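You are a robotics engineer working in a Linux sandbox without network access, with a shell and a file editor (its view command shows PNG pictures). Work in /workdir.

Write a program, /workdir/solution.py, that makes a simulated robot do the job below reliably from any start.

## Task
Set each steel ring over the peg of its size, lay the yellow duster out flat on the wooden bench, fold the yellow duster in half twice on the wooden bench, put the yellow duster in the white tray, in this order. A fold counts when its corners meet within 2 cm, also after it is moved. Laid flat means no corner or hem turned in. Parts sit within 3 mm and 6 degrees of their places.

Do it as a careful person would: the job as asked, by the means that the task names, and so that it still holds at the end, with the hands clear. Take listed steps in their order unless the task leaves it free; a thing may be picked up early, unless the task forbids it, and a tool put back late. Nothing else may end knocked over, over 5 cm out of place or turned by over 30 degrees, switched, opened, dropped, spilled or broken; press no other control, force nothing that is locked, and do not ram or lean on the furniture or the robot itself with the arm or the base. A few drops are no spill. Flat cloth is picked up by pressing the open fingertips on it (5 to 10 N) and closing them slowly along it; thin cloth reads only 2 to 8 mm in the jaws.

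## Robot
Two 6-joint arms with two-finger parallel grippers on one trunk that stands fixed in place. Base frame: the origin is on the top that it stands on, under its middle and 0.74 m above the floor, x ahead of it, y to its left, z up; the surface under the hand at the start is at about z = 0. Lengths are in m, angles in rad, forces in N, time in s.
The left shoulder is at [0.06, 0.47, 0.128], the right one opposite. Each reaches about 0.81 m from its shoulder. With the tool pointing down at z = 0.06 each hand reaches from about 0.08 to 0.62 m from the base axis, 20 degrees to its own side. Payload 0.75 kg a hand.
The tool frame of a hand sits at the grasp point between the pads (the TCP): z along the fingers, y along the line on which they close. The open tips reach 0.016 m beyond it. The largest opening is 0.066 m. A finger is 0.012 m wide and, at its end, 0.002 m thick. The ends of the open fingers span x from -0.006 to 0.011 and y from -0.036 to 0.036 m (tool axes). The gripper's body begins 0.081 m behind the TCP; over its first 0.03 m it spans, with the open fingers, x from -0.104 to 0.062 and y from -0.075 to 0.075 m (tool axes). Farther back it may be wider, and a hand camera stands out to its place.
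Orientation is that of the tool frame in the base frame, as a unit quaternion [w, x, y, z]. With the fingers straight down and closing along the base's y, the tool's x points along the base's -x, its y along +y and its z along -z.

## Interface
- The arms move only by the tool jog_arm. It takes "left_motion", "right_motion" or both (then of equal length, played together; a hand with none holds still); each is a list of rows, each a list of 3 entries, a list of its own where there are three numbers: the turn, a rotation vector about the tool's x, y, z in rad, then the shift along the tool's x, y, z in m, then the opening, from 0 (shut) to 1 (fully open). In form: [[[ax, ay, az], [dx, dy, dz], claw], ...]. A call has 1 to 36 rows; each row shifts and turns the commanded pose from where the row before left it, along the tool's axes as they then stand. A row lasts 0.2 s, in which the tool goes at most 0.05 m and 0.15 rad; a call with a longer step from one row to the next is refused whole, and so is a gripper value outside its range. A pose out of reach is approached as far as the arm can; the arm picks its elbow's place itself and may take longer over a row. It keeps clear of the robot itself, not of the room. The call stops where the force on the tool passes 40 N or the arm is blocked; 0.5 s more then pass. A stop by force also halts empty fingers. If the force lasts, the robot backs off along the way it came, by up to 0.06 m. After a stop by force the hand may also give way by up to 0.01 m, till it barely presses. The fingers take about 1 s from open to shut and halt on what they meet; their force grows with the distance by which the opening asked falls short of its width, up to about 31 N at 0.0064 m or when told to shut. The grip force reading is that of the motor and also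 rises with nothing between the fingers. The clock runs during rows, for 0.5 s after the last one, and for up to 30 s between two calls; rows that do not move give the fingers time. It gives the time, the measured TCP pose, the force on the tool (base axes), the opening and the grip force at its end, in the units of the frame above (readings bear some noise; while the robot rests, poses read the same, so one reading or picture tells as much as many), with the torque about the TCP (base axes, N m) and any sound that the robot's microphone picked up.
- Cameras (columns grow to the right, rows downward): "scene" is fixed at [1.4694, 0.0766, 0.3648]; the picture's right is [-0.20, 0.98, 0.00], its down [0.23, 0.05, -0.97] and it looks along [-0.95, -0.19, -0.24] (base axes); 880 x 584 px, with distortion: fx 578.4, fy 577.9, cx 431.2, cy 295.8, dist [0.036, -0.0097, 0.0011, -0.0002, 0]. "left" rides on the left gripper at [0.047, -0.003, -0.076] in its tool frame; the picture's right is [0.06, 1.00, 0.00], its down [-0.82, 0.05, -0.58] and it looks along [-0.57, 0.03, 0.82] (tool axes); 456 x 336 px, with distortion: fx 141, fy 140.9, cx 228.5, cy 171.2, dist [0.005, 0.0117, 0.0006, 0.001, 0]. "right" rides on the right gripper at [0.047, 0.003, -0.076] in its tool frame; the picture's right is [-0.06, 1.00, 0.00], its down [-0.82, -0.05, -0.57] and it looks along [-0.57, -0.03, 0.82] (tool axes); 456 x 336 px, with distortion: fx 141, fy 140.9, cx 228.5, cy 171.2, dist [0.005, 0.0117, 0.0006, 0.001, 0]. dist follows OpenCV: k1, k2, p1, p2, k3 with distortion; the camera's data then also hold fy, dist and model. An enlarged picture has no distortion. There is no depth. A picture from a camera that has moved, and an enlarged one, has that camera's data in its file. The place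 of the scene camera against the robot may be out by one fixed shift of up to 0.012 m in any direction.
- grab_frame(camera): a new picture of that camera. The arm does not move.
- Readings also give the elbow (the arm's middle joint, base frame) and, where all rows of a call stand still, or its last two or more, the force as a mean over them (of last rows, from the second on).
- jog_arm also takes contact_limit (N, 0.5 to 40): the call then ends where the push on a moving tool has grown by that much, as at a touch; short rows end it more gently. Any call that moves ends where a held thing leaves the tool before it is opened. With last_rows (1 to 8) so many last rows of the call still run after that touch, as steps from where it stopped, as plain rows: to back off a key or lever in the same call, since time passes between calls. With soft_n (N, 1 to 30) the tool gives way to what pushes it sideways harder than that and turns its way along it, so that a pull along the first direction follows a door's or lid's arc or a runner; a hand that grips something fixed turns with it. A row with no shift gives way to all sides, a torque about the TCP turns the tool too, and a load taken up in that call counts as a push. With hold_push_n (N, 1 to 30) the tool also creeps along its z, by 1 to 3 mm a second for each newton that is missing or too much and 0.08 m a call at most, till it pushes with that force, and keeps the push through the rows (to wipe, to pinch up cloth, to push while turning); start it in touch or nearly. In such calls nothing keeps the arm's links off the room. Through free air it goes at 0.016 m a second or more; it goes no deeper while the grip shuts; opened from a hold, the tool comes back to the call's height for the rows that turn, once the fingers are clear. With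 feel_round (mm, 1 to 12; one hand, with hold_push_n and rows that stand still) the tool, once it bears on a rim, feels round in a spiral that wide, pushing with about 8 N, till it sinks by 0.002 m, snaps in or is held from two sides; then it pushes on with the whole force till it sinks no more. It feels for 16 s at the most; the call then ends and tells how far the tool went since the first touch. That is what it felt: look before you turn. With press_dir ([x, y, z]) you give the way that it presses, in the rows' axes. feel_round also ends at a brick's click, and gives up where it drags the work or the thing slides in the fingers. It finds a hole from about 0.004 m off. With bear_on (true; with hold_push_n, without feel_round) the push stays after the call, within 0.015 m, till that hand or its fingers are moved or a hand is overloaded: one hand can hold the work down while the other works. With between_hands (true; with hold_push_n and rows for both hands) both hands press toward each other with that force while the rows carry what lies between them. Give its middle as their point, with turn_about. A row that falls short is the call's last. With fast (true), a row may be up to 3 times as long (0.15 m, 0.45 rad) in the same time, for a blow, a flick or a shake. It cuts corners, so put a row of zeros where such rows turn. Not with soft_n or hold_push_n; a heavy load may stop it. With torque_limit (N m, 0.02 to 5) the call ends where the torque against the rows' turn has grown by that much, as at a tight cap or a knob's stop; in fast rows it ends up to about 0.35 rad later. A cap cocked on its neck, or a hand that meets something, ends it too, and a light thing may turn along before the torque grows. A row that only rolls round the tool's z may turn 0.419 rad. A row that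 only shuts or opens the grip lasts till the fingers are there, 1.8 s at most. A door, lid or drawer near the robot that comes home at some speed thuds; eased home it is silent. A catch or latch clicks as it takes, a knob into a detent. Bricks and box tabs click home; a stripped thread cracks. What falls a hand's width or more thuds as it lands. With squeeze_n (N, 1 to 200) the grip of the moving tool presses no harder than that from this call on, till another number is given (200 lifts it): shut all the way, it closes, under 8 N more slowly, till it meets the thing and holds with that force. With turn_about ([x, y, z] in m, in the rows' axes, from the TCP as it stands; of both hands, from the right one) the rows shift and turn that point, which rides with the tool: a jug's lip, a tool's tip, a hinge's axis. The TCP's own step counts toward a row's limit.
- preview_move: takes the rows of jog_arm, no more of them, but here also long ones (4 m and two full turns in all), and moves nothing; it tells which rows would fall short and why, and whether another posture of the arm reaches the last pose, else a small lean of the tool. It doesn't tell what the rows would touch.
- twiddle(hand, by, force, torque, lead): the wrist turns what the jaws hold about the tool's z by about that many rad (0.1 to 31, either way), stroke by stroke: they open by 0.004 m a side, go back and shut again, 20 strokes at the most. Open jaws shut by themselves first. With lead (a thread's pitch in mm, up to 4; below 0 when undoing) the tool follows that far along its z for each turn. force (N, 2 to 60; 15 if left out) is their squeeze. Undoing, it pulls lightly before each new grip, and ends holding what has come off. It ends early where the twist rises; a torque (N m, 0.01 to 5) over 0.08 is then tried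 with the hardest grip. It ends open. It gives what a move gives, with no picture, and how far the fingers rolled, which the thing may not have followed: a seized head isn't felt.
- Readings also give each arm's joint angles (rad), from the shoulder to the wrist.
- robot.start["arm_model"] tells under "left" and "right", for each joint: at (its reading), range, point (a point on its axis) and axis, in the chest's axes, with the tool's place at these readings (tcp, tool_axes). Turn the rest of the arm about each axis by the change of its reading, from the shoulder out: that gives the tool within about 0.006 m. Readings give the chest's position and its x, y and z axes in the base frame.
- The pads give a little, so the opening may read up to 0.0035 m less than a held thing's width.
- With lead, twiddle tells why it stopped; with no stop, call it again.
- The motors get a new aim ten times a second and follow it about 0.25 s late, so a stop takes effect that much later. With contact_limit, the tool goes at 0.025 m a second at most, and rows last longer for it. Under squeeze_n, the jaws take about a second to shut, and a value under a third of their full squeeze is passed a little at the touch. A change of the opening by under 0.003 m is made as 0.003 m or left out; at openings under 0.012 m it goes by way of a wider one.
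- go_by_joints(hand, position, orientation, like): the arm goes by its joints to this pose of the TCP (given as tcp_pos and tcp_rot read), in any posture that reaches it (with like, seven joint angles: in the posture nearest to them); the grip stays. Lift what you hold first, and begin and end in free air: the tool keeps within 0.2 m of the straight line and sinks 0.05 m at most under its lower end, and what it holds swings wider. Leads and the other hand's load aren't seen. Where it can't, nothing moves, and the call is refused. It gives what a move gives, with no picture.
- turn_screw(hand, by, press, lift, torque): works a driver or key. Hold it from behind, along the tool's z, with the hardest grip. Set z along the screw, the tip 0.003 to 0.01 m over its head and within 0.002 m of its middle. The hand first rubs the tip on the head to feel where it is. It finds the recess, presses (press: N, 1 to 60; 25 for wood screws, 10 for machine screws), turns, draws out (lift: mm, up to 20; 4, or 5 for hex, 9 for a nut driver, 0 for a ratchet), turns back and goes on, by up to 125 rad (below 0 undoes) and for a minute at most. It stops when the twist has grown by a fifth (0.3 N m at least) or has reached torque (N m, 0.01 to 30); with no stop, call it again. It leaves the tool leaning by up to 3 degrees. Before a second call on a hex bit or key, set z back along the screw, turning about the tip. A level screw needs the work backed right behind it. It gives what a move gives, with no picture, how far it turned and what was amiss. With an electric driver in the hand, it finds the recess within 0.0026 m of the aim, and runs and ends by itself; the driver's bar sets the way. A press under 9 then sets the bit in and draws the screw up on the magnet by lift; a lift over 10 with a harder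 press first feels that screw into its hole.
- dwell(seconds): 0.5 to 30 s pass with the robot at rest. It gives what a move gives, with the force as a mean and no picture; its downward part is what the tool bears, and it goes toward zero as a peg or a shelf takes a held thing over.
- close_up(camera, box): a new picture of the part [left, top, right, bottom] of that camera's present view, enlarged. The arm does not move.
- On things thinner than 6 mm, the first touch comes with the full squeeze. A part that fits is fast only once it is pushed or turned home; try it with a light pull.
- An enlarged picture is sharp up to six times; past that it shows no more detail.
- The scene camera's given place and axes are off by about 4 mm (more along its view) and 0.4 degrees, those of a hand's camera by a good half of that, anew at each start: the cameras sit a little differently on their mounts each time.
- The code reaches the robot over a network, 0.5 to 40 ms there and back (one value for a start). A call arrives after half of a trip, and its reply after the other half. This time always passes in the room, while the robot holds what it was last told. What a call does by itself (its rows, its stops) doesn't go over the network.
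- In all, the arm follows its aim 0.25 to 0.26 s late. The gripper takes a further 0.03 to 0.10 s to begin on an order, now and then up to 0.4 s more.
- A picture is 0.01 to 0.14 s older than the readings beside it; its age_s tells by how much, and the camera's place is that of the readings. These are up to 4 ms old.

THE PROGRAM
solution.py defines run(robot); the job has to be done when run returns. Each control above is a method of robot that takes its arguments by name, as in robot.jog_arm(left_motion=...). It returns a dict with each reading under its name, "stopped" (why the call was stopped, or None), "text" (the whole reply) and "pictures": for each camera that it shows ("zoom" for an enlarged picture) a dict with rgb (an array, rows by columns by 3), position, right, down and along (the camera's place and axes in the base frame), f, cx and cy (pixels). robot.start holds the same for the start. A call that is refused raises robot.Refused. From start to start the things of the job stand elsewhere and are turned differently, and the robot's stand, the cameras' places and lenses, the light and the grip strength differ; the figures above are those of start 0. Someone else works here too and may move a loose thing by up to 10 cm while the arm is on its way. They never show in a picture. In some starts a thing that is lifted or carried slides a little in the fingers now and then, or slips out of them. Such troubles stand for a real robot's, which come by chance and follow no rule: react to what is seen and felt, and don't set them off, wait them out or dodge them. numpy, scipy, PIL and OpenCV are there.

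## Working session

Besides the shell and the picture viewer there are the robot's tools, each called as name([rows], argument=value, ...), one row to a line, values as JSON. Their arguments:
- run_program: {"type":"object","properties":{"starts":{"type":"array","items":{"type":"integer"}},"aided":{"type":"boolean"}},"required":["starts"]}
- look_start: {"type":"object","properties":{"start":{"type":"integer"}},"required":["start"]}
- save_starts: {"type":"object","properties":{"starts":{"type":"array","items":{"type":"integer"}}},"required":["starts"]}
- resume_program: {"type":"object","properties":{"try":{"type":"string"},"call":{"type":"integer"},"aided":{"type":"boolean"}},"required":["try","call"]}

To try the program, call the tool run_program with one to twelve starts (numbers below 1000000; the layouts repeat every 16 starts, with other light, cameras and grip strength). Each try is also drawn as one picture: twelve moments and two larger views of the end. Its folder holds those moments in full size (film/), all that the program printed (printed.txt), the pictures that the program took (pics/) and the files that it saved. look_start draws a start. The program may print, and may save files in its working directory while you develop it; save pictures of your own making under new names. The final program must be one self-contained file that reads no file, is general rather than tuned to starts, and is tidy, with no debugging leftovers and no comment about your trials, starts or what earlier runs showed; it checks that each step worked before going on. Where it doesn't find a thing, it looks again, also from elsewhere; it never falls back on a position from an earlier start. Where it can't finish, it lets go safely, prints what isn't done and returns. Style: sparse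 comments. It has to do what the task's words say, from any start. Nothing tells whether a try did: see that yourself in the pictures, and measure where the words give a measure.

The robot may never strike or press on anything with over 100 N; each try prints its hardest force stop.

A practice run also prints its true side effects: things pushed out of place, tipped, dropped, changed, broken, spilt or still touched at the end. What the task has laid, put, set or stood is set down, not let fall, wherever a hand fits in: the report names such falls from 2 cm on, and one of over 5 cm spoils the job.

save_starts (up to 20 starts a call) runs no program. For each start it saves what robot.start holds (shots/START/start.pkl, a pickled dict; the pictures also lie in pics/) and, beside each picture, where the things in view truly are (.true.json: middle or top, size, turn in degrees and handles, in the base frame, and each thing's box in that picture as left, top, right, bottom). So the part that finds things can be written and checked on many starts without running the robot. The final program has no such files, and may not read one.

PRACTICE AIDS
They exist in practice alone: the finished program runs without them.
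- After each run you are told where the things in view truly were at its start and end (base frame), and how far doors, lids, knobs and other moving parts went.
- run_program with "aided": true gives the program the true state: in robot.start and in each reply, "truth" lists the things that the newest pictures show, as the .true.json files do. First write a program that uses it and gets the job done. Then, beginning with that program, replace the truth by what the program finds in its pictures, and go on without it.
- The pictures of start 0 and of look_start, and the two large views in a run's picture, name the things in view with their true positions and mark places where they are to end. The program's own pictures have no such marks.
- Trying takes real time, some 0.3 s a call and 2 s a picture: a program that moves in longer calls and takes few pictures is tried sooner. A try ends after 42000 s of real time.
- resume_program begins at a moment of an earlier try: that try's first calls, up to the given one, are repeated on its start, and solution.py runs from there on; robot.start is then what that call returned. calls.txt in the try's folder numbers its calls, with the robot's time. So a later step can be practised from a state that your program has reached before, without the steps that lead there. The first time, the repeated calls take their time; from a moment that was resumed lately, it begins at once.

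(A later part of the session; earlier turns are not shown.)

```bash
cd /workdir && cat src/core.py src/dev.py
```

```text
from contextlib import suppress
from itertools import permutations

import cv2
import numpy as np
from scipy.ndimage import gaussian_filter1d, maximum_filter
from scipy.optimize import least_squares
from scipy.spatial.transform import Rotation

UP = np.array([0.0, 0.0, 1.0])
DOWN = np.diag([-1.0, 1.0, -1.0])
TIP = 0.016
JAW = 0.066
UPPER_ARM, FOREARM, WRIST = 0.306, 0.3, 0.2
# Expected errors of an arm: six joint offsets, its base's shift, its camera's turn and shift.
ARM_ERRORS = np.r_[[0.011] * 3, [0.035] * 3, [0.004] * 3, [0.005] * 3, [0.002] * 3]
# How far each joint rests from its command: by its load, and to either side by its friction.
SAG = np.array([0.0, 0.018, 0.003, 0.0, 0.004, 0.002])
PLAY = np.array([0.007, 0.022, 0.025, 0.02, 0.014, 0.013])


class Trouble(Exception):
    """A step could not be done."""


def turn(vector):
    return Rotation.from_rotvec(vector).as_matrix()


def turn_of(matrix):
    return Rotation.from_matrix(matrix).as_rotvec()


def norm(v):
    return np.linalg.norm(v, axis=-1)


def unit(v):
    return v / np.maximum(norm(v), 1e-9)[..., None]


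def wrap(angle):
    return (angle + np.pi) % (2 * np.pi) - np.pi


def heading(v):
    return np.arctan2(v[1], v[0])


def level(angle):
    return np.array([np.cos(angle), np.sin(angle), 0.0])


def at(point, z):
    return np.array([point[0], point[1], z])


def moved(pose, shift):
    return np.r_[pose[:3] + shift, pose[3:]]


def axes_of(pose):
    """Tool axes of a pose [x, y, z, yaw, tilt, roll]; tilt points the fingers ahead."""
    return Rotation.from_euler("ZYX", [pose[3], -pose[4], pose[5]]).as_matrix() @ DOWN


def eye(distance, angle=0.09):
    """A point in the hand camera's clear view, in tool axes."""
    return np.array([0.047 - distance * np.sin(angle), 0.0, distance * np.cos(angle) - 0.076])


class Hand:
    """One arm. Poses are true ones; `errors` ties them to what the motors read."""

    def __init__(self, side, start):
        self.side = side
        self.sign = 1 if side == "left" else -1
        self.shoulder = np.array(start["chest position"]) + start["arm_model"][side]["point"][1]
        self.errors = np.zeros(len(ARM_ERRORS))
        self.read(start)
        self.sent = self.reading
        self.adrift = False
        self.grip = 1.0
        self.lens = start["pictures"][side]
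        pos, rot = self.reading
        axes = np.c_[self.lens["right"], self.lens["down"], self.lens["along"]]
        self.mount = (self.lens["position"] - pos) @ rot, Rotation.from_matrix(rot.T @ axes).as_matrix()

    def read(self, reply):
        w, x, y, z = reply[self.side + "_tcp_rot"]
        self.reading = np.array(reply[self.side + "_tcp_pos"]), Rotation.from_quat([x, y, z, w]).as_matrix()
        self.force = np.array(reply[self.side + "_force"])
        self.width = reply[self.side + "_width"]
        self.angles = reply[self.side + "_joint angles"]

    def joints(self, pos, rot):
        """Points and axes of the six joints."""
        wrist = pos - WRIST * rot[:, 2]
        span = wrist - self.shoulder
        side = level(heading(span) + np.pi / 2)
        lift = np.arccos(min(1.0, (UPPER_ARM ** 2 + span @ span - FOREARM ** 2) / (2 * UPPER_ARM * norm(span))))
        elbow = self.shoulder + UPPER_ARM * turn(-lift * side) @ unit(span)
        fore = unit(wrist - elbow)
        return (np.array([self.shoulder, self.shoulder, elbow, wrist, wrist, wrist]),
                np.array([UP, side, side, fore, unit(np.cross(fore, rot[:, 2])), rot[:, 2]]))

    def true(self, pos, rot):
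        points, axes = self.joints(pos, rot)
        shifted = pos
        for point, axis, offset in zip(points[::-1], axes[::-1], self.errors[5::-1]):
            swing = turn(axis * offset)
            shifted, rot = point + swing @ (shifted - point), swing @ rot
        return shifted + self.errors[6:9], rot

    def as_read(self, pose):
        wanted = axes_of(pose)
        pos, rot = pose[:3], wanted
        for _ in range(3):
            true_pos, true_rot = self.true(pos, rot)
            pos, rot = pos + pose[:3] - true_pos, wanted @ true_rot.T @ rot
        return pos, rot

    def pose_of(self, reading):
        pos, rot = self.true(*reading)
        yaw, pitch, roll = Rotation.from_matrix(rot @ DOWN).as_euler("ZYX")
        return np.r_[pos, self.bearing(pos) + wrap(yaw - self.bearing(pos)), -pitch, roll]

    @property
    def now(self):
        return self.pose_of(self.reading)

    @property
    def aim(self):
        return self.pose_of(self.sent)

    @property
    def tips(self):
        pos, rot = self.true(*self.reading)
        return pos + TIP * rot[:, 2]

    @property
    def rest(self):
        return self.pose(np.array([0.3, 0.33 * self.sign, 0.23]))

    def camera(self, reading):
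        pos, rot = self.true(*reading)
        return pos + rot @ (self.mount[0] + self.errors[12:]), rot @ turn(self.errors[9:12]) @ self.mount[1]

    def bearing(self, point):
        return heading(np.asarray(point)[:2] - self.shoulder[:2])

    def reaches(self, pose, spare=0.012):
        pos, rot = self.as_read(pose)
        points, axes = self.joints(pos, rot)
        return (norm(points[3] - self.shoulder) < UPPER_ARM + FOREARM - spare
                and points[2, 2] - self.shoulder[2] > 0.048 + spare
                and axes[3] @ axes[5] > np.cos(2.19 - 6 * spare))

    def pose(self, point, yaw=None, tilt=0.0, spot=(0.0, 0.0, 0.0), spare=0.012, roll=0.0, loose=False):
        """A pose with the tool's spot at the point, tilted (if loose, also rolled) as far as the reach needs."""
        bearing = self.bearing(point)
        yaw = bearing if yaw is None else bearing + wrap(yaw - bearing)
        way = level(bearing - yaw)[:2] if loose else np.array([np.sign(np.cos(bearing - yaw)), 0.0])
        for extra in np.arange(0, 1.3, 0.04):
            pose = np.r_[point, yaw, np.array([tilt, roll]) + extra * way]
            pose[:3] -= axes_of(pose) @ spot
            if self.reaches(pose, spare):
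                return pose
        raise Trouble(f"the {self.side} hand does not reach {np.round(point, 2)}")

    def rates(self, pose):
        """Change of the pose with each joint."""
        points, axes = self.joints(*self.as_read(pose))
        angles = np.c_[UP, -level(pose[3] + np.pi / 2), -axes_of(pose)[:, 0]]
        return np.r_[np.cross(axes, pose[:3] - points).T, np.linalg.solve(angles, axes.T)]

    def row(self, pose, grip):
        """The row from the commanded pose to this one, drawn in where it lies beyond the arm's length."""
        last_pos, last_rot = self.sent
        pos, rot = self.as_read(pose)
        span = pos - WRIST * rot[:, 2] - self.shoulder
        furthest = np.sqrt(max(0.01, (UPPER_ARM + FOREARM - 0.0015) ** 2 - span[2] ** 2))
        pos = pos - max(0.0, norm(span[:2]) - furthest) * level(heading(span))
        self.sent, self.grip = (pos, rot), float(grip)
        return [turn_of(last_rot.T @ rot).tolist(), ((pos - last_pos) @ last_rot).tolist(), self.grip]


class Body:
    """Moves the hands, keeps track of their commanded poses and takes their pictures."""

    def __init__(self, robot):
        self.robot = robot
        self.left = Hand("left", robot.start)
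        self.right = Hand("right", robot.start)
        self.hands = (self.left, self.right)

    def other(self, hand):
        return self.right if hand is self.left else self.left

    def note(self, reply):
        for hand in self.hands:
            hand.read(reply)
        return reply

    def play(self, tracks, **options):
        """Runs {hand: [(pose, grip), ...]}, a row an entry. False if it did not run as asked."""
        for first in range(0, len(next(iter(tracks.values()))), 36):
            rows = {hand.side + "_motion": [hand.row(*step) for step in track[first:first + 36]]
                    for hand, track in tracks.items()}
            reply = self.note(self.robot.jog_arm(**rows, **options))
            dev_note(self, reply, rows, options)  # dev
            if reply["stopped"] or "out of reach" in reply["text"]:
                lost = [hand for hand in tracks if reply["stopped"] or norm((hand.now - hand.aim)[:3]) > 0.03]
                for hand in tracks:
                    hand.adrift = True
                    hand.sent = hand.reading if hand in lost else hand.sent
                if lost:
                    return False
        return True

    def anchor(self, hand):
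        """Makes the arm's commanded pose known again after a stop."""
        pos, rot = hand.sent
        orientation = np.roll(Rotation.from_matrix(rot).as_quat(), 1).tolist()
        with suppress(self.robot.Refused):
            reply = self.note(self.robot.go_by_joints(hand=hand.side, position=pos.tolist(), orientation=orientation, like=hand.angles))
            dev_note(self, reply)  # dev
            hand.adrift = False

    def move(self, goals, speed=0.22, grip=None, hold=0, **options):
        """Moves {hand: pose or list of poses} together on straight legs."""
        paths = {hand: np.vstack([hand.aim, poses]) for hand, poses in goals.items()}
        tracks = {hand: [] for hand in goals}
        for leg in range(1, len(next(iter(paths.values())))):
            steps = [path[leg] - path[leg - 1] for path in paths.values()]
            rows = int(max(max(norm(step[:3]) / (0.2 * speed), norm(step[3:]) / 0.125) for step in steps)) + 1
            for hand, path in paths.items():
                opening = hand.grip if grip is None else min(1.0, grip / JAW)
                tracks[hand] += [(pose, opening) for pose in np.linspace(path[leg - 1], path[leg], rows + 1)[1:]]
        return self.play({hand: track + track[-1:] * hold for hand, track in tracks.items()}, **options)

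    def shift(self, hand, shift, **options):
        return self.move({hand: moved(hand.aim, shift)}, **options)

    def rise(self, hand, z):
        """Goes straight up until the readings show the height."""
        for _ in range(3):
            if hand.now[2] < z:
                self.shift(hand, (z + 0.015 - hand.now[2]) * UP, speed=0.1)

    def travel(self, goals, height=0.09, **options):
        """Goes to {hand: pose} at no less than the height, and makes up for a stop on the way."""
        def raised(pose):
            return moved(pose, max(0.0, height - pose[2]) * UP)

        for _ in range(3):
            legs = {hand: [raised(hand.aim), raised(goal), goal] for hand, goal in goals.items()}
            self.move(legs, **options)
            if all(norm((hand.now - goal)[:3]) < 0.03 for hand, goal in goals.items()):
                for hand, goal in goals.items():
                    if hand.adrift and goal[2] > 0.085:
                        self.anchor(hand)
                return
            for hand in goals:
                hand.sent, hand.adrift = hand.reading, True
        raise Trouble("an arm is held up")

    def alone(self, hand, goal, height, **options):
        """Travels with one hand while the other gets out of the way."""
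        other = self.other(hand)
        if other.sign * other.aim[1] > 0.3:
            self.travel({hand: goal}, height, **options)
        elif hand.width < hand.grip * JAW + 0.005:
            self.travel({other: other.rest, hand: goal}, height, **options)
        else:
            self.travel({other: other.rest})
            self.travel({hand: goal}, height, **options)

    def ease(self, goals, tolerance, **options):
        """Comes down on {hand: pose} with each joint's friction taken up the way that a further descent needs."""
        leads, backs = {}, {}
        for hand, goal in goals.items():
            rates = hand.rates(goal)
            sinking = np.linalg.solve(rates, [0, 0, -1, 0, 0, 0])
            ways = np.where(sinking < -0.1, -1.0, 1.0)
            leads[hand] = rates @ (ways * PLAY - SAG)
            backs[hand] = -rates @ (2.4 * ways * PLAY + 0.006 * sinking)
        for _ in range(3):
            self.move({hand: [goal + leads[hand] + share * backs[hand] for share in (1.2, 0.25)]
                       for hand, goal in goals.items()}, speed=0.14, **options)
            self.move({hand: goal + hand.aim - hand.now for hand, goal in goals.items()}, speed=0.05)
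            leads = {hand: hand.aim - hand.now for hand in goals}
            for hand, goal in goals.items(): log('   ease', (hand.now - goal) * 1000)  # dev
            if all(norm((hand.now - goal)[:3] * [1, 1, 0.3]) < tolerance for hand, goal in goals.items()):
                return True
        return False

    def picture(self, hand, point, zoom):
        """An enlarged picture from the hand's camera, centred on the point as far as it can be."""
        pos, rot = hand.camera(hand.reading)
        local = (point - pos) @ rot
        size = np.array(hand.lens["rgb"].shape[1::-1])
        middle = hand.lens["f"] * local[:2] / max(local[2], 0.01) + [hand.lens["cx"], hand.lens["cy"]]
        corner = np.clip(middle - size / zoom / 2, 0, size - size / zoom)
        box = np.r_[corner, corner + size / zoom].astype(int).tolist()
        reply = self.robot.close_up(camera=hand.side, box=box)
        dev_pic(reply, hand.side, box, self)  # dev
        return View(reply["pictures"]["zoom"], hand)
import os, time, pickle, traceback
_LOG = open('log.txt', 'w', buffering=1)
_T0 = time.time()
DEV = {'truth': None, 'pics': 0, 't': 0, 'tag': '', 'n': 0}
START = int(os.getcwd().split('start')[-1].split('_')[0])
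NAMES = {'eight': 8, 'twelve': 12, 'sixteen': 16, 'twenty': 20, 'twenty-four': 24, 'thirty': 30}
def log(*a):
    with np.printoptions(precision=4, suppress=True, linewidth=220):
        print(*a, file=_LOG)
def dev_note(body, r, rows=None, options=None):
    dev_merge(r); dt = r['time'] - DEV['t']; DEV['t'] = r['time']; DEV['n'] += 1
    DEV['read'] = {k: v for k, v in r.items() if k not in ('pictures', 'truth', 'text')}
    if time.time() - _T0 > DEV.get('limit', 1e9): raise SystemExit
    extra = [l[:200] for l in r['text'].split('\n') if not l.startswith(('left_', 'right_', 'chest', 'time', 'left joints allow', 'right joints allow', 'stops so far', 'truth'))]
    s = f"  [{time.time()-_T0:.0f}s t={r['time']:.1f} #{DEV['n']}]"
    for h in body.hands:
        if rows is None or h.side + '_motion' in rows:
            a = h.aim; e = (h.now - a) * 1000
            s += f" {h.side[0].upper()} {np.round(a,3).tolist()} e {np.round(e[:3],1).tolist()}{np.round(e[3:]).astype(int).tolist()} F {h.force.tolist()} w {h.width*1000:.1f}"
    log(s, *extra)
    with open('moves.pkl', 'ab') as f:
        pickle.dump(dict(r={k: v for k, v in r.items() if k not in ('pictures', 'truth')}, sent={h.side: h.sent for h in body.hands}, rows=rows, options=options), f)
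def dev_truth(name):
    T = [t for t in (DEV['truth'] or []) if name in t['name']]
    return T[0] if T else None
def dev_ring(bore):
    T = [t for t in (DEV['truth'] or []) if 'setting ring' in t['name'] and NAMES[t['name'].split()[0]] == bore]
    return T[0] if T else None
def dev_peg(bore):
    T = dev_truth('ring stand')
    return None if T is None else at(T['centre'], PEG_TOP) + [PEG_PLACE[bore] - 0.12, 0, 0]
def dev_cloth(tag=''):
    T = dev_truth('yellow duster')
    if T is None: return None
    c = np.array(T['own_corners'])
    log('DUSTER', tag, 'open', T['lies_open'], 'top', T['top_z'], 'own', T['own_corners'], 'sides', np.linalg.norm(c-np.roll(c,-1,0),axis=1).round(3), 'diag', np.linalg.norm(c[:2]-c[2:],axis=1).round(3))
    return T
def dev_pic(reply, name, box, body):
    p = list(reply['pictures'].values())[0]
    dev_merge(reply); DEV['n'] += 1
    e = dict(cam=name, box=box, tag=DEV['tag'], pic=dict(p, rgb=None), truth=reply.get('truth'), t=DEV['t'], n=DEV['pics'],
             read=DEV.get('read'), png=cv2.imencode('.png', p['rgb'])[1].tobytes())
    if name != 'scene': e['errors'] = getattr(body, name).errors.copy()
    with open('log.pkl', 'ab') as f: pickle.dump(e, f)
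    log('  pic', DEV['pics'], name, DEV['tag']); DEV['pics'] += 1
def dev_merge(r):
    DEV['truth'] = list({t['name']: t for t in (DEV['truth'] or []) + (r.get('truth') or [])}.values())
def dev_marks(R):
    log('MARKS stand', R.stand.place if R.stand else None, {b: (((m.place[:3] - dev_ring(b)['centre'] - [0, 0, .007]) * 1000).round().tolist() if dev_ring(b) else m.place[:3].round(3).tolist()) for b, m in R.loose.items()})
    for h in R.body.hands: log('   errors', h.side, (h.errors * 1000).round(1))
def dev_grasp(hand, ring, pose):
    T = dev_ring(ring.bore)
    log('GRASP', hand.side, ring.bore, ring.middle, 'tilt', round(np.degrees(ring.tilt)), 'swing', round(np.degrees(pose[3] - hand.bearing(pose))), 'tool', round(np.degrees(pose[4])), *([] if not T else ['err', ((ring.middle - T['centre']) * 1000).round(1), T['tilt']]))
def dev_held(hand, held, ring, peg):
    T = dev_ring(ring.bore); P = dev_peg(ring.bore); seen = Held(hand, ring)
    log('HELD', ring.bore, 'score', round(ring.score, 2), 'was', (held.middle * 1000).round(1), round(np.degrees(held.tilt), 1), 'seen', (seen.middle * 1000).round(1), round(np.degrees(seen.tilt), 1), 'lean', np.degrees(ring.lean).round(1),
        *([] if not T or P is None else ['relerr', ((ring.middle - peg - T['centre'] + P) * 1000).round(1), 'ringz', round((ring.middle[2] - T['centre'][2]) * 1000, 1), 'tilt', T['tilt']]))
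def dev_over(R, hand, held, peg):
    T = dev_ring(held.bore); P = dev_peg(held.bore)
    if T and P is not None: log('OVER', held.bore, ((T['centre'] - P) * 1000).round(1), T['tilt'])
def dev_placed(view, ring, peg):
    T = dev_ring(ring.bore); P = dev_peg(ring.bore)
    log('PLACED', ring.bore, 'score', round(ring.score, 2), 'off', ((view.ground(view.project(ring.top), SEAT + THICK) - peg) * 1000).round(1)[:2], 'z', round(ring.top[2] * 1000, 1), 'tilt', round(np.degrees(ring.tilt), 1), *([] if not T or P is None else ['true', ((T['centre'] - P) * 1000).round(1), T['tilt']]))
def dev_scene(body, P, zoom, tag):
    ref = body.robot.start['pictures']['scene']; q = (np.array(P) - ref['position']) @ np.array([ref['right'], ref['down'], ref['along']]).T
    size = np.array(ref['rgb'].shape[1::-1]); c = np.clip(ref['f'] * q[:2] / q[2] + [ref['cx'], ref['cy']] - size / zoom / 2, 0, size - size / zoom)
    box = np.r_[c, c + size / zoom].astype(int).tolist(); DEV['tag'] = tag
    dev_pic(body.robot.close_up(camera='scene', box=box), 'scene', box, body)
DEV.update(step='', lays=0)
V = dict(area=0.95, side=0.275, flaw=4.0, share=1.0, release='lean', run=0.2, speed=0.18, aside=0.04, stow=0.045)
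def dev_cloth(tag=''):
    T = dev_truth('yellow duster')
    if T is None: return None
    c = np.array(T['own_corners'])
    log('DUSTER', tag, 'open', T['lies_open'], 'top', T['top_z'], 'own', (c * 1000).round().astype(int).tolist(), 'sides', (np.linalg.norm(c-np.roll(c,-1,0),axis=1) * 1000).round().astype(int), 'diag', (np.linalg.norm(c[:2]-c[2:],axis=1) * 1000).round().astype(int))
    return T
def dev_sheet(D, sheet):
    c = sheet.four()
    log('SHEET', f"t={DEV['t']:.0f} folds", D.folds, 'area %.3f' % sheet.area, sheet.whole, 'box', (sides(sheet.frame())[:2] * 1000).round(), 'sides', (sides(c) * 1000).round(), 'flaws', [round(float(k.flaw), 1) for k in c], 'all', [(int(k.tip[0] * 1000), int(k.tip[1] * 1000), round(float(k.flaw), 1)) for k in sheet.corners])
    dev_cloth('sheet')
def dev_tip(hand, guess, seen):
    log('TIP', DEV['tag'], hand.side, (guess.tip[:2] * 1000).round(), *([None] if seen is None else ['moved', ((seen.tip - guess.tip)[:2] * 1000).round(), 'in', round(np.degrees(heading(seen.inward))), 'flaw', round(seen.flaw, 1), seen.parts.round(1)]))
def dev_pinch(body, hand, opening, info):
    DEV['tag'] = 'up ' + DEV['step']; body.picture(hand, hand.tips - 0.03 * UP, 2.2)
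    log('PINCH', DEV['step'], hand.side, round(opening * 1000), info, 'w', round(hand.width * 1000, 1), 'OK' if hand.width > 0.0008 else 'FAIL')
    T = dev_truth('yellow duster')
    if T: log('   corners from tips', ((np.array(T['own_corners']) - hand.tips) * 1000).round().astype(int).tolist())
def dev_down(body, poses):
    for h, p in poses.items(): log('DOWN', DEV['step'], h.side, ((h.now - p)[:3] * 1000).round(1), h.force, 'w', round(h.width * 1000, 1))
    dev_scene(body, np.mean([h.tips for h in poses], 0) + [0.05, 0, 0], 3, 'down ' + DEV['step']); dev_cloth('down ' + DEV['step'])
def dev_hang(body):
    tag = DEV['tag']; dev_scene(body, np.mean([h.tips for h in body.hands if h.grip < 0.1], 0) - 0.13 * UP, 2.2, 'hang ' + DEV['step']); dev_cloth('hang ' + DEV['step']); DEV['tag'] = tag
```

```bash
cd /workdir && cat src/sheet.py src/cloth.py
```

```text
SIDE = 0.289
TRAY = 0.11
RIM = 0.022
BLUR = 1.3


def angle_between(a, b):
    """The turn about z that takes a to b, from 0 to a full turn."""
    return np.arctan2(np.cross(a, b)[..., 2], (a * b).sum(-1)) % (2 * np.pi)


def swept(outline):
    return np.cross(outline, np.roll(outline, -1, 0))[:, 2].sum() / 2


def colours(view, centre, half):
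    """Places round a point with their yellowness, warmth and light as against the bench's wood."""
    places, logs, valid = view.plan(centre, half)
    hue, red = yellowness(logs), logs[..., 0] - logs[..., 1]
    wood = valid & (red > 0.08) & (abs(hue) < 0.22)
    measures = np.stack([hue, logs[..., 0] - logs[..., 2], logs.mean(2)])
    usual = np.median(measures[:, wood], 1) if wood.sum() > 200 else np.array([0.0, 0.6, 4.8])
    shown = view.inside(view.project(places))
    yellow = shown & (hue - usual[0] > 0.18) & (red > -0.08) & (logs.max(2) > np.where(valid, 3.9, 4.5))
    plain = shown & (measures[1] - usual[1] > -0.15) & (measures[2] - usual[2] > -0.35)
    return (places, valid | yellow | plain, yellow, *(measures - usual[:, None, None]))


class Corner:
    """A place on the duster's outline: its tip, the two edges that leave it, and how unlike a bare corner it is."""

    def __init__(self, tip, edges, flaw=0.0):
        self.tip, self.edges, self.flaw = at(tip, 0.0), np.array(edges), flaw
        self.inward = unit(self.edges.sum(0))

    def beside(self, way, distance):
        """The place that far along the edge which runs most nearly that way."""
        along = self.edges[(self.edges @ way).argmax()]
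        inward = unit(self.inward - along * (self.inward @ along))
        return Corner(self.tip + along * distance, [inward, inward], self.flaw) if distance else self


class Sheet:
    """The duster as one picture shows it from above."""

    def __init__(self, view, centre, half, z=0.002):
        self.places, valid, yellow, hue, warmth, light = colours(view, at(centre, z), half)
        self.cloth = cv2.morphologyEx(yellow.astype(np.uint8), cv2.MORPH_OPEN, np.ones((3, 3)))
        contours = cv2.findContours(self.cloth, cv2.RETR_EXTERNAL, cv2.CHAIN_APPROX_NONE)[0]
        contour = max(contours, key=cv2.contourArea, default=None)
        if contour is None or cv2.contourArea(contour) * GRID ** 2 < 0.0008:
            raise Trouble("the duster is not to be seen")
        points = gaussian_filter1d(self.places[contour[::-1, 0, 1], contour[::-1, 0, 0]] * [1, 1, 0], 1, axis=0, mode="wrap")
        points = np.r_[points, points[:1]]
        run = np.r_[0, np.cumsum(norm(np.diff(points, axis=0)))]
        outline = np.stack([np.interp(np.arange(0, run[-1], 0.001), run, column) for column in points.T], 1)
        outline = outline[::int(np.sign(swept(outline)))]
        inward = np.cross(UP, unit(np.roll(outline, -4, 0) - np.roll(outline, 4, 0)))
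        self.outline = outline + inward * (BLUR * view.pixel(centre) - GRID / 2)
        self.area = swept(self.outline) / SIDE ** 2
        self.middle = (outline.min(0) + outline.max(0)) / 2
        self.hidden = cv2.dilate(np.pad(~valid[1:-1, 1:-1], 1, constant_values=True).astype(np.uint8), np.ones((7, 7)))
        self.whole = self.value(self.hidden, self.outline).mean() < 0.02
        self.foreign = valid & ((hue < -0.3) | (warmth < -0.33)) & ~yellow
        smooth = cv2.GaussianBlur(light, (0, 0), 1.0)
        self.rough = np.hypot(*np.gradient(smooth)) * cv2.erode(self.cloth, np.ones((7, 7)))
        angles = angle_between(np.roll(self.outline, -22, 0) - self.outline, np.roll(self.outline, 22, 0) - self.outline)
        self.corners = [self.corner(index) for index in np.flatnonzero((-angles == maximum_filter(-angles, 51, mode="wrap")) & (angles < 2.25))
                        if not self.value(self.hidden, self.outline[index])]

    def value(self, image, points):
        cells = np.clip(np.round((points - self.places[0, 0]) / GRID).astype(int), 0, len(image) - 1)
        return image[cells[..., 0], cells[..., 1]]

    def corner(self, index):
        tip = self.outline[index]
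        sides = [self.outline[(index + way * np.arange(6, 36)) % len(self.outline)] for way in (1, -1)]
        edges = np.array([unit(side[-10:].mean(0) - side[:10].mean(0)) for side in sides])
        crook = max(np.ptp(np.cross(side, edge)[:, 2]) for side, edge in zip(sides, edges))
        meeting = np.linalg.lstsq(np.cross(UP, edges)[:, :2], [np.cross(UP, edge) @ side.mean(0) for side, edge in zip(sides, edges)], rcond=0.1)[0]
        blunt = norm(meeting - tip[:2])
        corner = Corner(meeting if blunt < 0.005 else tip, edges)
        inside = tip + np.mgrid[0.004:0.03:0.002, 0.004:0.03:0.002].T @ edges
        outside = tip - 0.011 * corner.inward + np.r_[0.004 * ROUND, 0.009 * ROUND]
        corner.parts = np.array([abs(angle_between(*edges) - np.pi / 2) / 0.3, crook / 0.004, min(2.0, max(0.0, blunt - 0.003) / 0.004),
                                 min(3.0, np.percentile(self.value(self.rough, inside), 95) / 0.03),
                                 4 * min(1.0, 4 * self.value(self.foreign, outside).mean()), 6 * self.value(self.cloth, outside).mean()])
        corner.flaw = corner.parts.sum()
        return corner

    def near(self, point, reach):
        """The best corner within reach of the point, if there is one."""
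        close = [corner for corner in self.corners if norm(corner.tip - point) < reach]
        return min(close, key=lambda corner: corner.flaw + 4 * norm(corner.tip - point) / reach, default=None)

    def frame(self):
        """The corners of the rectangle round it: near right, far right, far left, near left."""
        box = np.c_[cv2.boxPoints(cv2.minAreaRect(self.outline[:, :2].astype(np.float32))), np.zeros(4)]
        box = box[np.argsort([heading(point - box.mean(0)) for point in box])]
        return [Corner(box[i], unit(box[[i - 3, i - 1]] - box[i]), 9.0) for i in range(4)]

    def four(self):
        """Its own corners in the frame's order, with the frame's edges."""
        found = [self.near(corner.tip, 0.035) or corner for corner in self.frame()]
        return [Corner(own.tip, corner.edges, own.flaw) for own, corner in zip(found, self.frame())]


def sides(corners):
    """Lengths of the right, far, left and near side."""
    tips = np.array([corner.tip for corner in corners])
    return norm(np.roll(tips, -1, 0) - tips)


def find_tray(view, centre, half):
    """[x, y, z, yaw] of the white square with the tray's size that stands out best from the wood."""
    places, valid, yellow, hue, warmth, light = colours(view, at(centre, RIM), half)
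    white = (valid & (warmth < -0.28) & (light > -0.15))[::3, ::3].astype(np.float32)
    wood = (valid & ~yellow & (warmth > -0.2))[::3, ::3].astype(np.float32)
    offsets = np.mgrid[-42:43, -42:43].transpose(1, 2, 0) * 3 * GRID
    trials = []
    for yaw in np.radians(np.arange(-45, 45, 5)):
        out = abs(offsets @ turn(yaw * UP)[:2, :2]).max(-1) - TRAY
        inner, outer = (out < 0) & (out > -0.03), (out > 0.003) & (out < 0.018)
        score = sum(cv2.filter2D(image, -1, (mask / mask.sum()).astype(np.float32), borderType=cv2.BORDER_CONSTANT)
                    for image, mask in ((white - wood, inner), (0.5 * wood - white, outer)))
        trials.append((score.max(), yaw, places[::3, ::3].reshape(-1, 3)[score.argmax()]))
    score, yaw, place = max(trials, key=lambda trial: trial[0])
    log('   tray', round(float(score), 2), place, round(np.degrees(yaw)))  # dev
    return np.r_[at(place, 0.0), yaw] if score > 0.75 else None


NEAR = 0.15
AHEAD, LEFT = level(0.0), level(np.pi / 2)
LOOKOUTS = ((0.3, 0.1), (0.55, 0.1), (0.5, 0.35), (0.4, -0.15))


def across(hand, corner, forward):
    """The yaw that closes the jaws along a corner's middle line and points most nearly forward."""
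    yaws = heading(corner.inward) + np.array([0.5, -0.5]) * np.pi
    return max(yaws, key=lambda yaw: level(yaw) @ forward - 9 * (abs(wrap(yaw - hand.bearing(corner.tip))) > 2.6))


def tips_at(hand, point, yaw, tilt=0.0, roll=0.0, loose=True):
    """A pose with the lower edge of the fingertips at the point."""
    pose = hand.pose(np.array(point), yaw, tilt, (0.0, 0.0, TIP), 0.006, roll, loose)
    return moved(pose, -axes_of(pose)[:, 0] * np.clip(0.025 * pose[4], -0.005, 0.005))


def over(hand, corner, forward, depth, z=0.0, lean=0.0):
    """A pose with the fingertips that far inside a corner, leaning so that they point inward."""
    yaw = across(hand, corner, forward)
    roll = lean * np.sign(level(yaw + np.pi / 2) @ corner.inward)
    return tips_at(hand, at(corner.tip + depth * corner.inward, z), yaw, roll=roll, loose=lean > 0.3)


def strain(hand, corner, forward):
    """How far the tool has to tilt to pinch a corner."""
    try:
        return abs(over(hand, corner, forward, 0.01)[4])
    except Trouble:
        return np.pi


class Duster:
    """Lays the duster flat, folds it twice and puts it in the tray."""

    def __init__(self, body, lane):
        self.body, self.lane = body, lane
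        self.spot = np.array([0.46, lane, 0.0])
        self.floor = {hand: 0.001 for hand in body.hands}
        self.depth = {}
        self.folds = 0
        self.openings = 0
        self.tray = None
        self.done = False

    def run(self):
        for _ in range(30):
            try:
                self.step(self.overview())
            except Trouble as trouble:
                print("Trying again:", trouble)
                log('TROUBLE', trouble)  # dev
                self.let_go()
            if self.done:
                return

    def step(self, sheet):
        corners, size = sheet.four(), sides(sheet.frame())
        lengths = sides(corners)
        dev_sheet(self, sheet)  # dev
        if sheet.area > V['area'] and lengths.min() > V['side'] and max(corner.flaw for corner in corners) < V['flaw']:
            self.first_fold(corners)
        elif self.folds == 1 and size[0] < 0.19 and size[1] < 0.33 and sheet.area > 0.42:
            self.second_fold(corners)
        elif self.folds == 2 and size.max() < 0.2 and sheet.area > 0.2:
            if self.tray is not None and abs((sheet.outline - self.tray[:3]) @ turn(self.tray[3] * UP)).max() < TRAY + 0.005:
                self.done = True
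            else:
                self.stow(corners)
        else:
            self.folds = 0
            self.spread(sheet)

    def look(self, spot, distance):
        hand = self.body.left
        pose = hand.pose(spot, -np.pi / 2, 0.0, eye(distance, 0.13), loose=True)
        if self.body.right.grip:
            self.body.alone(hand, pose, 0.1, grip=JAW, hold=1)
        else:
            self.body.travel({hand: pose}, 0.1, grip=JAW, hold=1)
        return self.body.picture(hand, spot, 0.75 / distance)

    def overview(self):
        DEV['tag'] = f'over{self.folds}'  # dev
        for spot in (self.spot, *(at(place, 0.0) for place in LOOKOUTS)):
            with suppress(Trouble):
                for distance in ((0.5, 0.44, 0.32)[self.folds], 0.5, 0.53):
                    sheet = Sheet(self.look(spot, distance), spot, 0.3, 0.002 + 0.002 * self.folds)
                    spot = self.spot = sheet.middle
                    if sheet.whole:
                        break
                return sheet
        raise Trouble("the duster is not to be seen")

    def follow(self, legs, **options):
        """Moves the hands that hold the duster along a list of {hand: pose}."""
        if not self.body.move({hand: [leg[hand] for leg in legs] for hand in legs[0]}, **options):
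            raise Trouble("the duster slipped or an arm was held up")

    def let_go(self):
        body = self.body
        holding = [hand for hand in body.hands if hand.grip < 0.1]
        if holding:
            middle = np.mean([hand.tips for hand in holding], 0)
            shift = at(np.clip(middle[:2] - [0.7 * middle[2], 0], [0.2, self.lane - 0.1], [0.42, self.lane + 0.15]) - middle[:2], 0.0)
            with suppress(Trouble):
                self.follow([{hand: tips_at(hand, at(hand.tips + shift, 0.04), hand.aim[3]) for hand in holding}])
            body.move({hand: hand.aim for hand in holding}, grip=0.03)
            self.spot = at(middle + shift, 0.0) + 0.08 * AHEAD
        for hand in body.hands:
            body.rise(hand, 0.08)

    def take(self, corners, forward, opening=0.033, layers=1, aside=0.0):
        """Looks closely at {hand: corner} and pinches each, or the place that far along its edge."""
        body, seen = self.body, dict(corners)
        for attempt in range(3):
            places = {hand: corner.beside(forward[hand], aside) for hand, corner in corners.items()}
            centres = {hand: (place.tip + corners[hand].tip) / 2 + 0.015 * place.inward for hand, place in places.items()}
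            body.travel({hand: hand.pose(centres[hand], across(hand, place, forward[hand]), spot=eye(0.19 + aside, 0.17), loose=True)
                         for hand, place in places.items()}, grip=JAW, hold=1)
            for hand, corner in corners.items():
                DEV['tag'] = f"take {DEV['step']}"  # dev
                close = Sheet(body.picture(hand, centres[hand], 2.2), corner.tip, 0.1, 0.0015 * layers).near(corner.tip, 0.045)
                if close is None:
                    raise Trouble("a corner of the duster is not where it was")
                dev_tip(hand, corner, close)  # dev
                seen[hand] = Corner(close.tip, corner.edges if layers > 1 else close.edges)
            self.pinch({hand: seen[hand].beside(forward[hand], aside) for hand in corners}, forward, opening, layers, 6.5 + 2 * attempt)
            corners = {hand: seen[hand] for hand in corners if hand.width < 0.0008}
            if not corners:
                return seen
            opening += 0.005
        raise Trouble("the duster cannot be pinched there")

    def pinch(self, corners, forward, opening, layers, push):
        """Presses one finger on the duster and one on the bench beside it, shuts them and lifts."""
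        body, gap = self.body, 0.004 + 0.0005 * (layers - 1)
        poses = {hand: over(hand, corner, forward[hand], opening / 2 - gap, lean=0.04 + (layers - 1) * 0.0016 / opening)
                 for hand, corner in corners.items()}
        body.ease({hand: moved(pose, (0.008 + 0.003 * layers) * UP) for hand, pose in poses.items()}, 0.003, grip=opening)
        body.move({hand: moved(hand.aim, (pose[2] + 0.001 * layers + self.floor[hand] - hand.now[2]) * UP)
                   for hand, pose in poses.items()}, speed=0.04)
        for _ in range(6):
            light = [hand for hand in poses if hand.force[2] < push]
            if light:
                body.move({hand: moved(hand.aim, -(push + 2.5 - max(2.0, hand.force[2])) / 2500 * UP) for hand in light})
        info = {hand: f'off {((hand.now - pose)[:3] * 1000).round(1)} F {hand.force[2]}' for hand, pose in poses.items()}  # dev
        for hand, pose in poses.items():
            self.depth[hand] = 0.65 * opening
            if layers == 1:
                self.floor[hand] = np.clip(hand.now[2] - pose[2] - 0.0008, self.floor[hand] - 0.006, self.floor[hand] + 0.002)
        shares = np.r_[np.linspace(0, 1, int(opening / 0.006) + 2)[1:], 1, 1]
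        if not body.play({hand: [(moved(hand.aim, corner.inward * opening * (V['share'] - 0.5) * share), (1 - share) * opening / JAW) for share in shares]
                          for hand, corner in corners.items()}):
            body.move({hand: hand.aim for hand in corners}, grip=0.0)
        body.move({hand: [moved(hand.aim, 0.016 * UP + 0.004 * corner.inward), moved(hand.aim, 0.05 * UP + 0.025 * corner.inward)]
                   for hand, corner in corners.items()}, speed=0.1)
        for hand in poses: dev_pinch(body, hand, opening, info[hand])  # dev

    def set_down(self, corners, forward, z):
        """Lays the held tips at {hand: corner} and lets them unbend outward."""
        body = self.body
        lift, lean, opening = {'plain': (0.004, 0.0, 0.03), 'lean': (0.007, 0.55, 0.014), 'wipe': (0.012, 0.0, 0.014)}[V['release']]
        poses = {hand: over(hand, corner, forward[hand], self.depth[hand], z + lift + self.floor[hand], lean) for hand, corner in corners.items()}
        self.follow([{hand: moved(pose, 0.012 * UP) for hand, pose in poses.items()}], speed=0.12)
        self.follow([{hand: moved(pose, (hand.aim - hand.now)[:3]) for hand, pose in poses.items()}], speed=0.08)
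        dev_down(body, poses)  # dev
        body.move({hand: hand.aim for hand in poses}, grip=opening + max(hand.width for hand in poses) - 0.0015)
        away = {hand: -0.035 * (corner.inward if V['release'] == 'wipe' else axes_of(hand.aim)[:, 2]) for hand, corner in corners.items()}
        body.move({hand: [moved(hand.aim, shift), moved(hand.aim, shift + 0.04 * UP)] for hand, shift in away.items()}, speed=0.08)

    def spread(self, sheet):
        left, right = self.body.hands
        pairs = []
        for ours, theirs in permutations(sheet.corners, 2):
            hem, length = unit(ours.tip - theirs.tip), norm(ours.tip - theirs.tip)
            facing = min((theirs.edges @ hem).max(), (ours.edges @ -hem).max())
            if 0.24 < length < 0.31 and hem[1] > -0.1 and facing > 0.9 and max(ours.flaw, theirs.flaw) < 3.6:
                cost = ours.flaw + theirs.flaw + 100 * max(0.0, SIDE - 0.005 - length) + 2 * (1 - hem[1]) - 1.5 * (ours.tip + theirs.tip)[0]
                if max(strain(left, ours, -hem), strain(right, theirs, hem)) < 0.6:
                    pairs.append((cost, ours, theirs, hem))
        if pairs:
            _, ours, theirs, hem = min(pairs, key=lambda pair: pair[0])
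            DEV['step'] = 'pair'  # dev
            seen = self.take({left: ours, right: theirs}, {left: -hem, right: hem})
            self.lay_out(norm(seen[left].tip - seen[right].tip))
        else:
            self.open_up(sheet)

    def open_up(self, sheet):
        """Gets two neighbouring corners into the hands, from any heap."""
        body, (left, right) = self.body, self.body.hands
        self.openings += 1
        toward = level(left.bearing(sheet.middle))
        corners = [corner for corner in sheet.corners if strain(left, corner, toward) < 0.5 and corner.flaw < 9]
        if not corners or self.openings % 4 == 0:
            hand = min(body.hands, key=lambda hand: norm(hand.shoulder - sheet.middle))
            toward = level(hand.bearing(sheet.middle))
            inward = np.cross(UP, toward)
            DEV['step'] = 'middle'  # dev
            body.alone(hand, hand.pose(at(sheet.middle, 0.1)), 0.1)
            self.pinch({hand: Corner(sheet.middle - 0.024 * inward, [inward, inward])}, {hand: toward}, 0.06, 5, 7.0)
            self.trail(hand)
            self.let_go()
            return
        corner = min(corners, key=lambda corner: corner.flaw + (30 if sheet.area < 0.36 else 8) * norm(corner.tip - left.shoulder))
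        DEV['step'] = 'first'  # dev
        self.take({left: corner}, {left: toward}, aside=0.04 * (self.openings % 2 == 0 and corner.flaw < 3))
        self.trail(left)

        DEV['step'], DEV['tag'] = 'trail', 'trail'  # dev
        spot = at(left.tips, 0.0) - 0.33 * LEFT
        body.travel({right: right.pose(spot, np.pi / 2, 0.0, eye(0.33, 0.1), loose=True)}, grip=JAW)
        sheet = Sheet(body.picture(right, spot, 2.0), spot, 0.2)
        dev_cloth('trail')  # dev
        corner = min(sheet.corners, key=lambda corner: corner.flaw - 70 * norm(corner.tip - left.tips), default=None)
        if corner is None:
            raise Trouble("no corner trails")
        corner = self.take({right: corner}, {right: level(0.5)})[right]
        width = min(0.375, norm(corner.tip - left.tips) - 0.012)
        yaw = np.clip(right.aim[3], -0.3, 0.8)
        self.drape(width, min(0.26, SIDE ** 2 / (width + 0.03) - 0.011), {left: (-1.2, -1.57), right: (yaw, yaw)})
        body.move({left: left.aim}, grip=0.03)

        DEV['step'], DEV['tag'] = 'apex', 'apex'  # dev
        spot = np.array([0.3, self.lane, 0.0])
        sheet = Sheet(self.look(spot, 0.42), spot, 0.25)
        dev_cloth('apex')  # dev
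        held = at(right.tips, 0.0)
        corners = [corner for corner in sheet.corners if 0.19 < norm(corner.tip - held) < 0.3 and corner.tip[0] > NEAR + 0.09]
        corner = min(corners, key=lambda corner: corner.flaw - 30 * corner.tip[0], default=None)
        if corner is None:
            raise Trouble("no second corner shows")
        corner = self.take({left: corner}, {left: unit(held - corner.tip)})[left]
        self.lay_out(norm(corner.tip - held) + 0.018)

    def trail(self, hand):
        """Lets the duster hang from one hand and draws it out on the bench, so that a corner trails."""
        yaw = -hand.sign * np.pi / 2
        start = hand.tips
        path = [((start[0] + 0.27) / 2, start[1], 0.2, 0.3), (0.27, -0.12 * hand.sign, 0.43, 0.9), (0.26, -0.13 * hand.sign, 0.4, 0.9),
                (0.25, 0.03 * hand.sign, 0.345, 0.7), (0.25, 0.22 * hand.sign, 0.195, 0.5), (0.25, 0.41 * hand.sign, 0.04, 0.4)]
        if hand is self.body.right:
            path = path[:3] + [(0.25, -0.05, 0.2, 0.5), (0.25, -0.2, 0.04, 0.3)]
        self.follow([{hand: tips_at(hand, point[:3], yaw, point[3])} for point in path], speed=0.2)

    def drape(self, width, length, yaws):
        """Hangs the duster between the hands and draws it down on the bench toward the robot."""
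        def both(x, z, share, tilt):
            return {hand: tips_at(hand, (x, self.lane + hand.sign * width / 2, z), np.interp(share, (0, 1), yaws[hand]),
                                  tilt * abs(np.sin(yaws[hand][0]))) for hand in yaws}

        knee = NEAR + length - 0.047
        middle = np.mean([hand.tips[0] for hand in yaws])
        self.follow([both((middle + 0.35) / 2, 0.16, 0, 0.3), both(knee + 0.03, length + 0.06, 0, 0.7),
                     both(knee + V['run'] - 0.01, length + 0.055, 0, 0.9)], hold=1)
        dev_hang(self.body)  # dev
        self.follow([both(knee + V['run'], length + 0.024, 0, 0.9), both(knee, length - 0.037, 0.15, 0.7),
                     both((knee + NEAR) / 2 + 0.01, length / 2, 0.55, 0.4), both(NEAR + 0.025, 0.035, 1, 0.1)], speed=V['speed'])

    def lay_out(self, hem):
        """Lays the duster out from two corners that were seen that far apart."""
        left, right = self.body.hands
        inset = sum(self.depth.values()) / np.sqrt(2)
        width = min(SIDE - 0.002, hem + 0.015) - inset
        self.drape(width, SIDE - 0.007, {left: (-1.15, -2.3), right: (1.15, 2.3)})
        corners = {hand: Corner((NEAR, self.lane + hand.sign * (width + inset) / 2), [AHEAD, -hand.sign * LEFT]) for hand in (left, right)}
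        self.set_down(corners, {left: -LEFT, right: LEFT}, 0.0)
        self.spot = np.array([NEAR + SIDE / 2, self.lane, 0.0])
        DEV['lays'] += 1; V.update(dict(area=0.85, side=0.24, flaw=5.5) if DEV['lays'] >= 4 else {})  # dev

    def first_fold(self, corners):
        left, right = self.body.hands
        hem = unit(corners[2].tip - corners[1].tip)
        self.folds = 0
        DEV['step'] = 'fold1'  # dev
        self.fold({left: corners[2], right: corners[1]}, {left: corners[3], right: corners[0]}, {left: -hem, right: hem}, 0.033, 0.0)
        self.spot = np.average([corner.tip for corner in corners], 0, [3, 1, 1, 3])

    def second_fold(self, corners):
        hand = self.body.left
        DEV['step'] = 'fold2'  # dev
        self.fold({hand: corners[0]}, {hand: corners[3]}, {hand: unit(corners[1].tip - corners[0].tip)}, 0.04, V['aside'])
        self.spot = np.average([corner.tip for corner in corners], 0, [1, 1, 3, 3])

    def fold(self, corners, targets, forward, opening, aside):
        """Takes {hand: corner} over to {hand: target}, which it keeps in sight."""
        layers = 2 ** self.folds
        self.take(corners, forward, opening, layers, aside)
        starts = {hand: (hand.tips, hand.aim[3]) for hand in corners}

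        def arc(share, z):
            poses = {}
            for hand, (start, yaw) in starts.items():
                end = targets[hand].beside(forward[hand], aside)
                point = start + (end.tip + self.depth[hand] * end.inward - start) * share
                poses[hand] = tips_at(hand, at(point, z), yaw + wrap(across(hand, end, forward[hand]) - yaw) * share)
            return poses

        for legs in (((0.2, 0.112), (0.43, 0.135), (0.64, 0.115)), ((0.82, 0.075), (0.92, 0.052))):
            self.follow([arc(*leg) for leg in legs], speed=0.14, hold=1)
            for hand, target in targets.items():
                DEV['tag'] = f"mid {DEV['step']}"  # dev
                with suppress(Trouble):
                    seen = Sheet(self.body.picture(hand, target.tip, 2.0), target.tip, 0.08, 0.0015 * layers).near(target.tip, 0.04)
                    dev_tip(hand, target, seen)  # dev
                    if seen and seen.flaw < 6 and seen.inward @ target.inward > 0.8:
                        targets[hand] = Corner(seen.tip, target.edges)
        self.set_down({hand: target.beside(forward[hand], aside) for hand, target in targets.items()}, forward, 0.002 * layers)
        self.folds += 1

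    def see_tray(self):
        DEV['tag'] = 'tray'  # dev
        for place in ((0.55, self.lane + 0.25), (0.45, 0.42), (0.55, 0.1)):
            spot = at(place, 0.0)
            self.tray = find_tray(self.look(spot, 0.42), spot, 0.3)
            if self.tray is not None:
                return
        raise Trouble("the tray is not to be seen")

    def stow(self, corners):
        """Carries the packet by the corner where all its layers meet and draws it down along the tray's diagonal."""
        hand, corner = self.body.left, corners[3]
        self.see_tray()
        forward = {hand: np.cross(UP, corner.inward)}
        DEV['step'] = 'stow'  # dev
        self.take({hand: corner}, forward, V['stow'], 4)
        start, yaw = hand.tips, hand.aim[3]
        self.follow([{hand: tips_at(hand, at(start + run * corner.inward, z), yaw)} for run, z in ((0.04, 0.13), (0.07, 0.24))], speed=0.14)

        def along(run, z):
            return {hand: tips_at(hand, at(self.tray[:3] + run * level(self.tray[3] - np.pi / 4), z), self.tray[3] + np.pi / 4)}

        self.follow([along(0.0, 0.27)], speed=0.16, hold=1)
        DEV['tag'] = 'carry'; dev_hang(self.body)  # dev
        tray = find_tray(self.body.picture(hand, self.tray[:3], 1.0), self.tray[:3], 0.24)
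        if tray is not None and norm(tray[:2] - self.tray[:2]) > 0.012:
            self.tray = tray
        self.follow([along(*leg) for leg in ((0.12, 0.24), (0.12, 0.19), (0.05, 0.15), (-0.04, 0.06), (-0.06, 0.04))], speed=0.14)
        edges = np.array([level(self.tray[3]), level(self.tray[3] - np.pi / 2)])
        self.set_down({hand: Corner(self.tray[:3] - edges.sum(0) * SIDE / 4, edges)}, forward, 0.009)
        self.spot = self.tray[:3]
```

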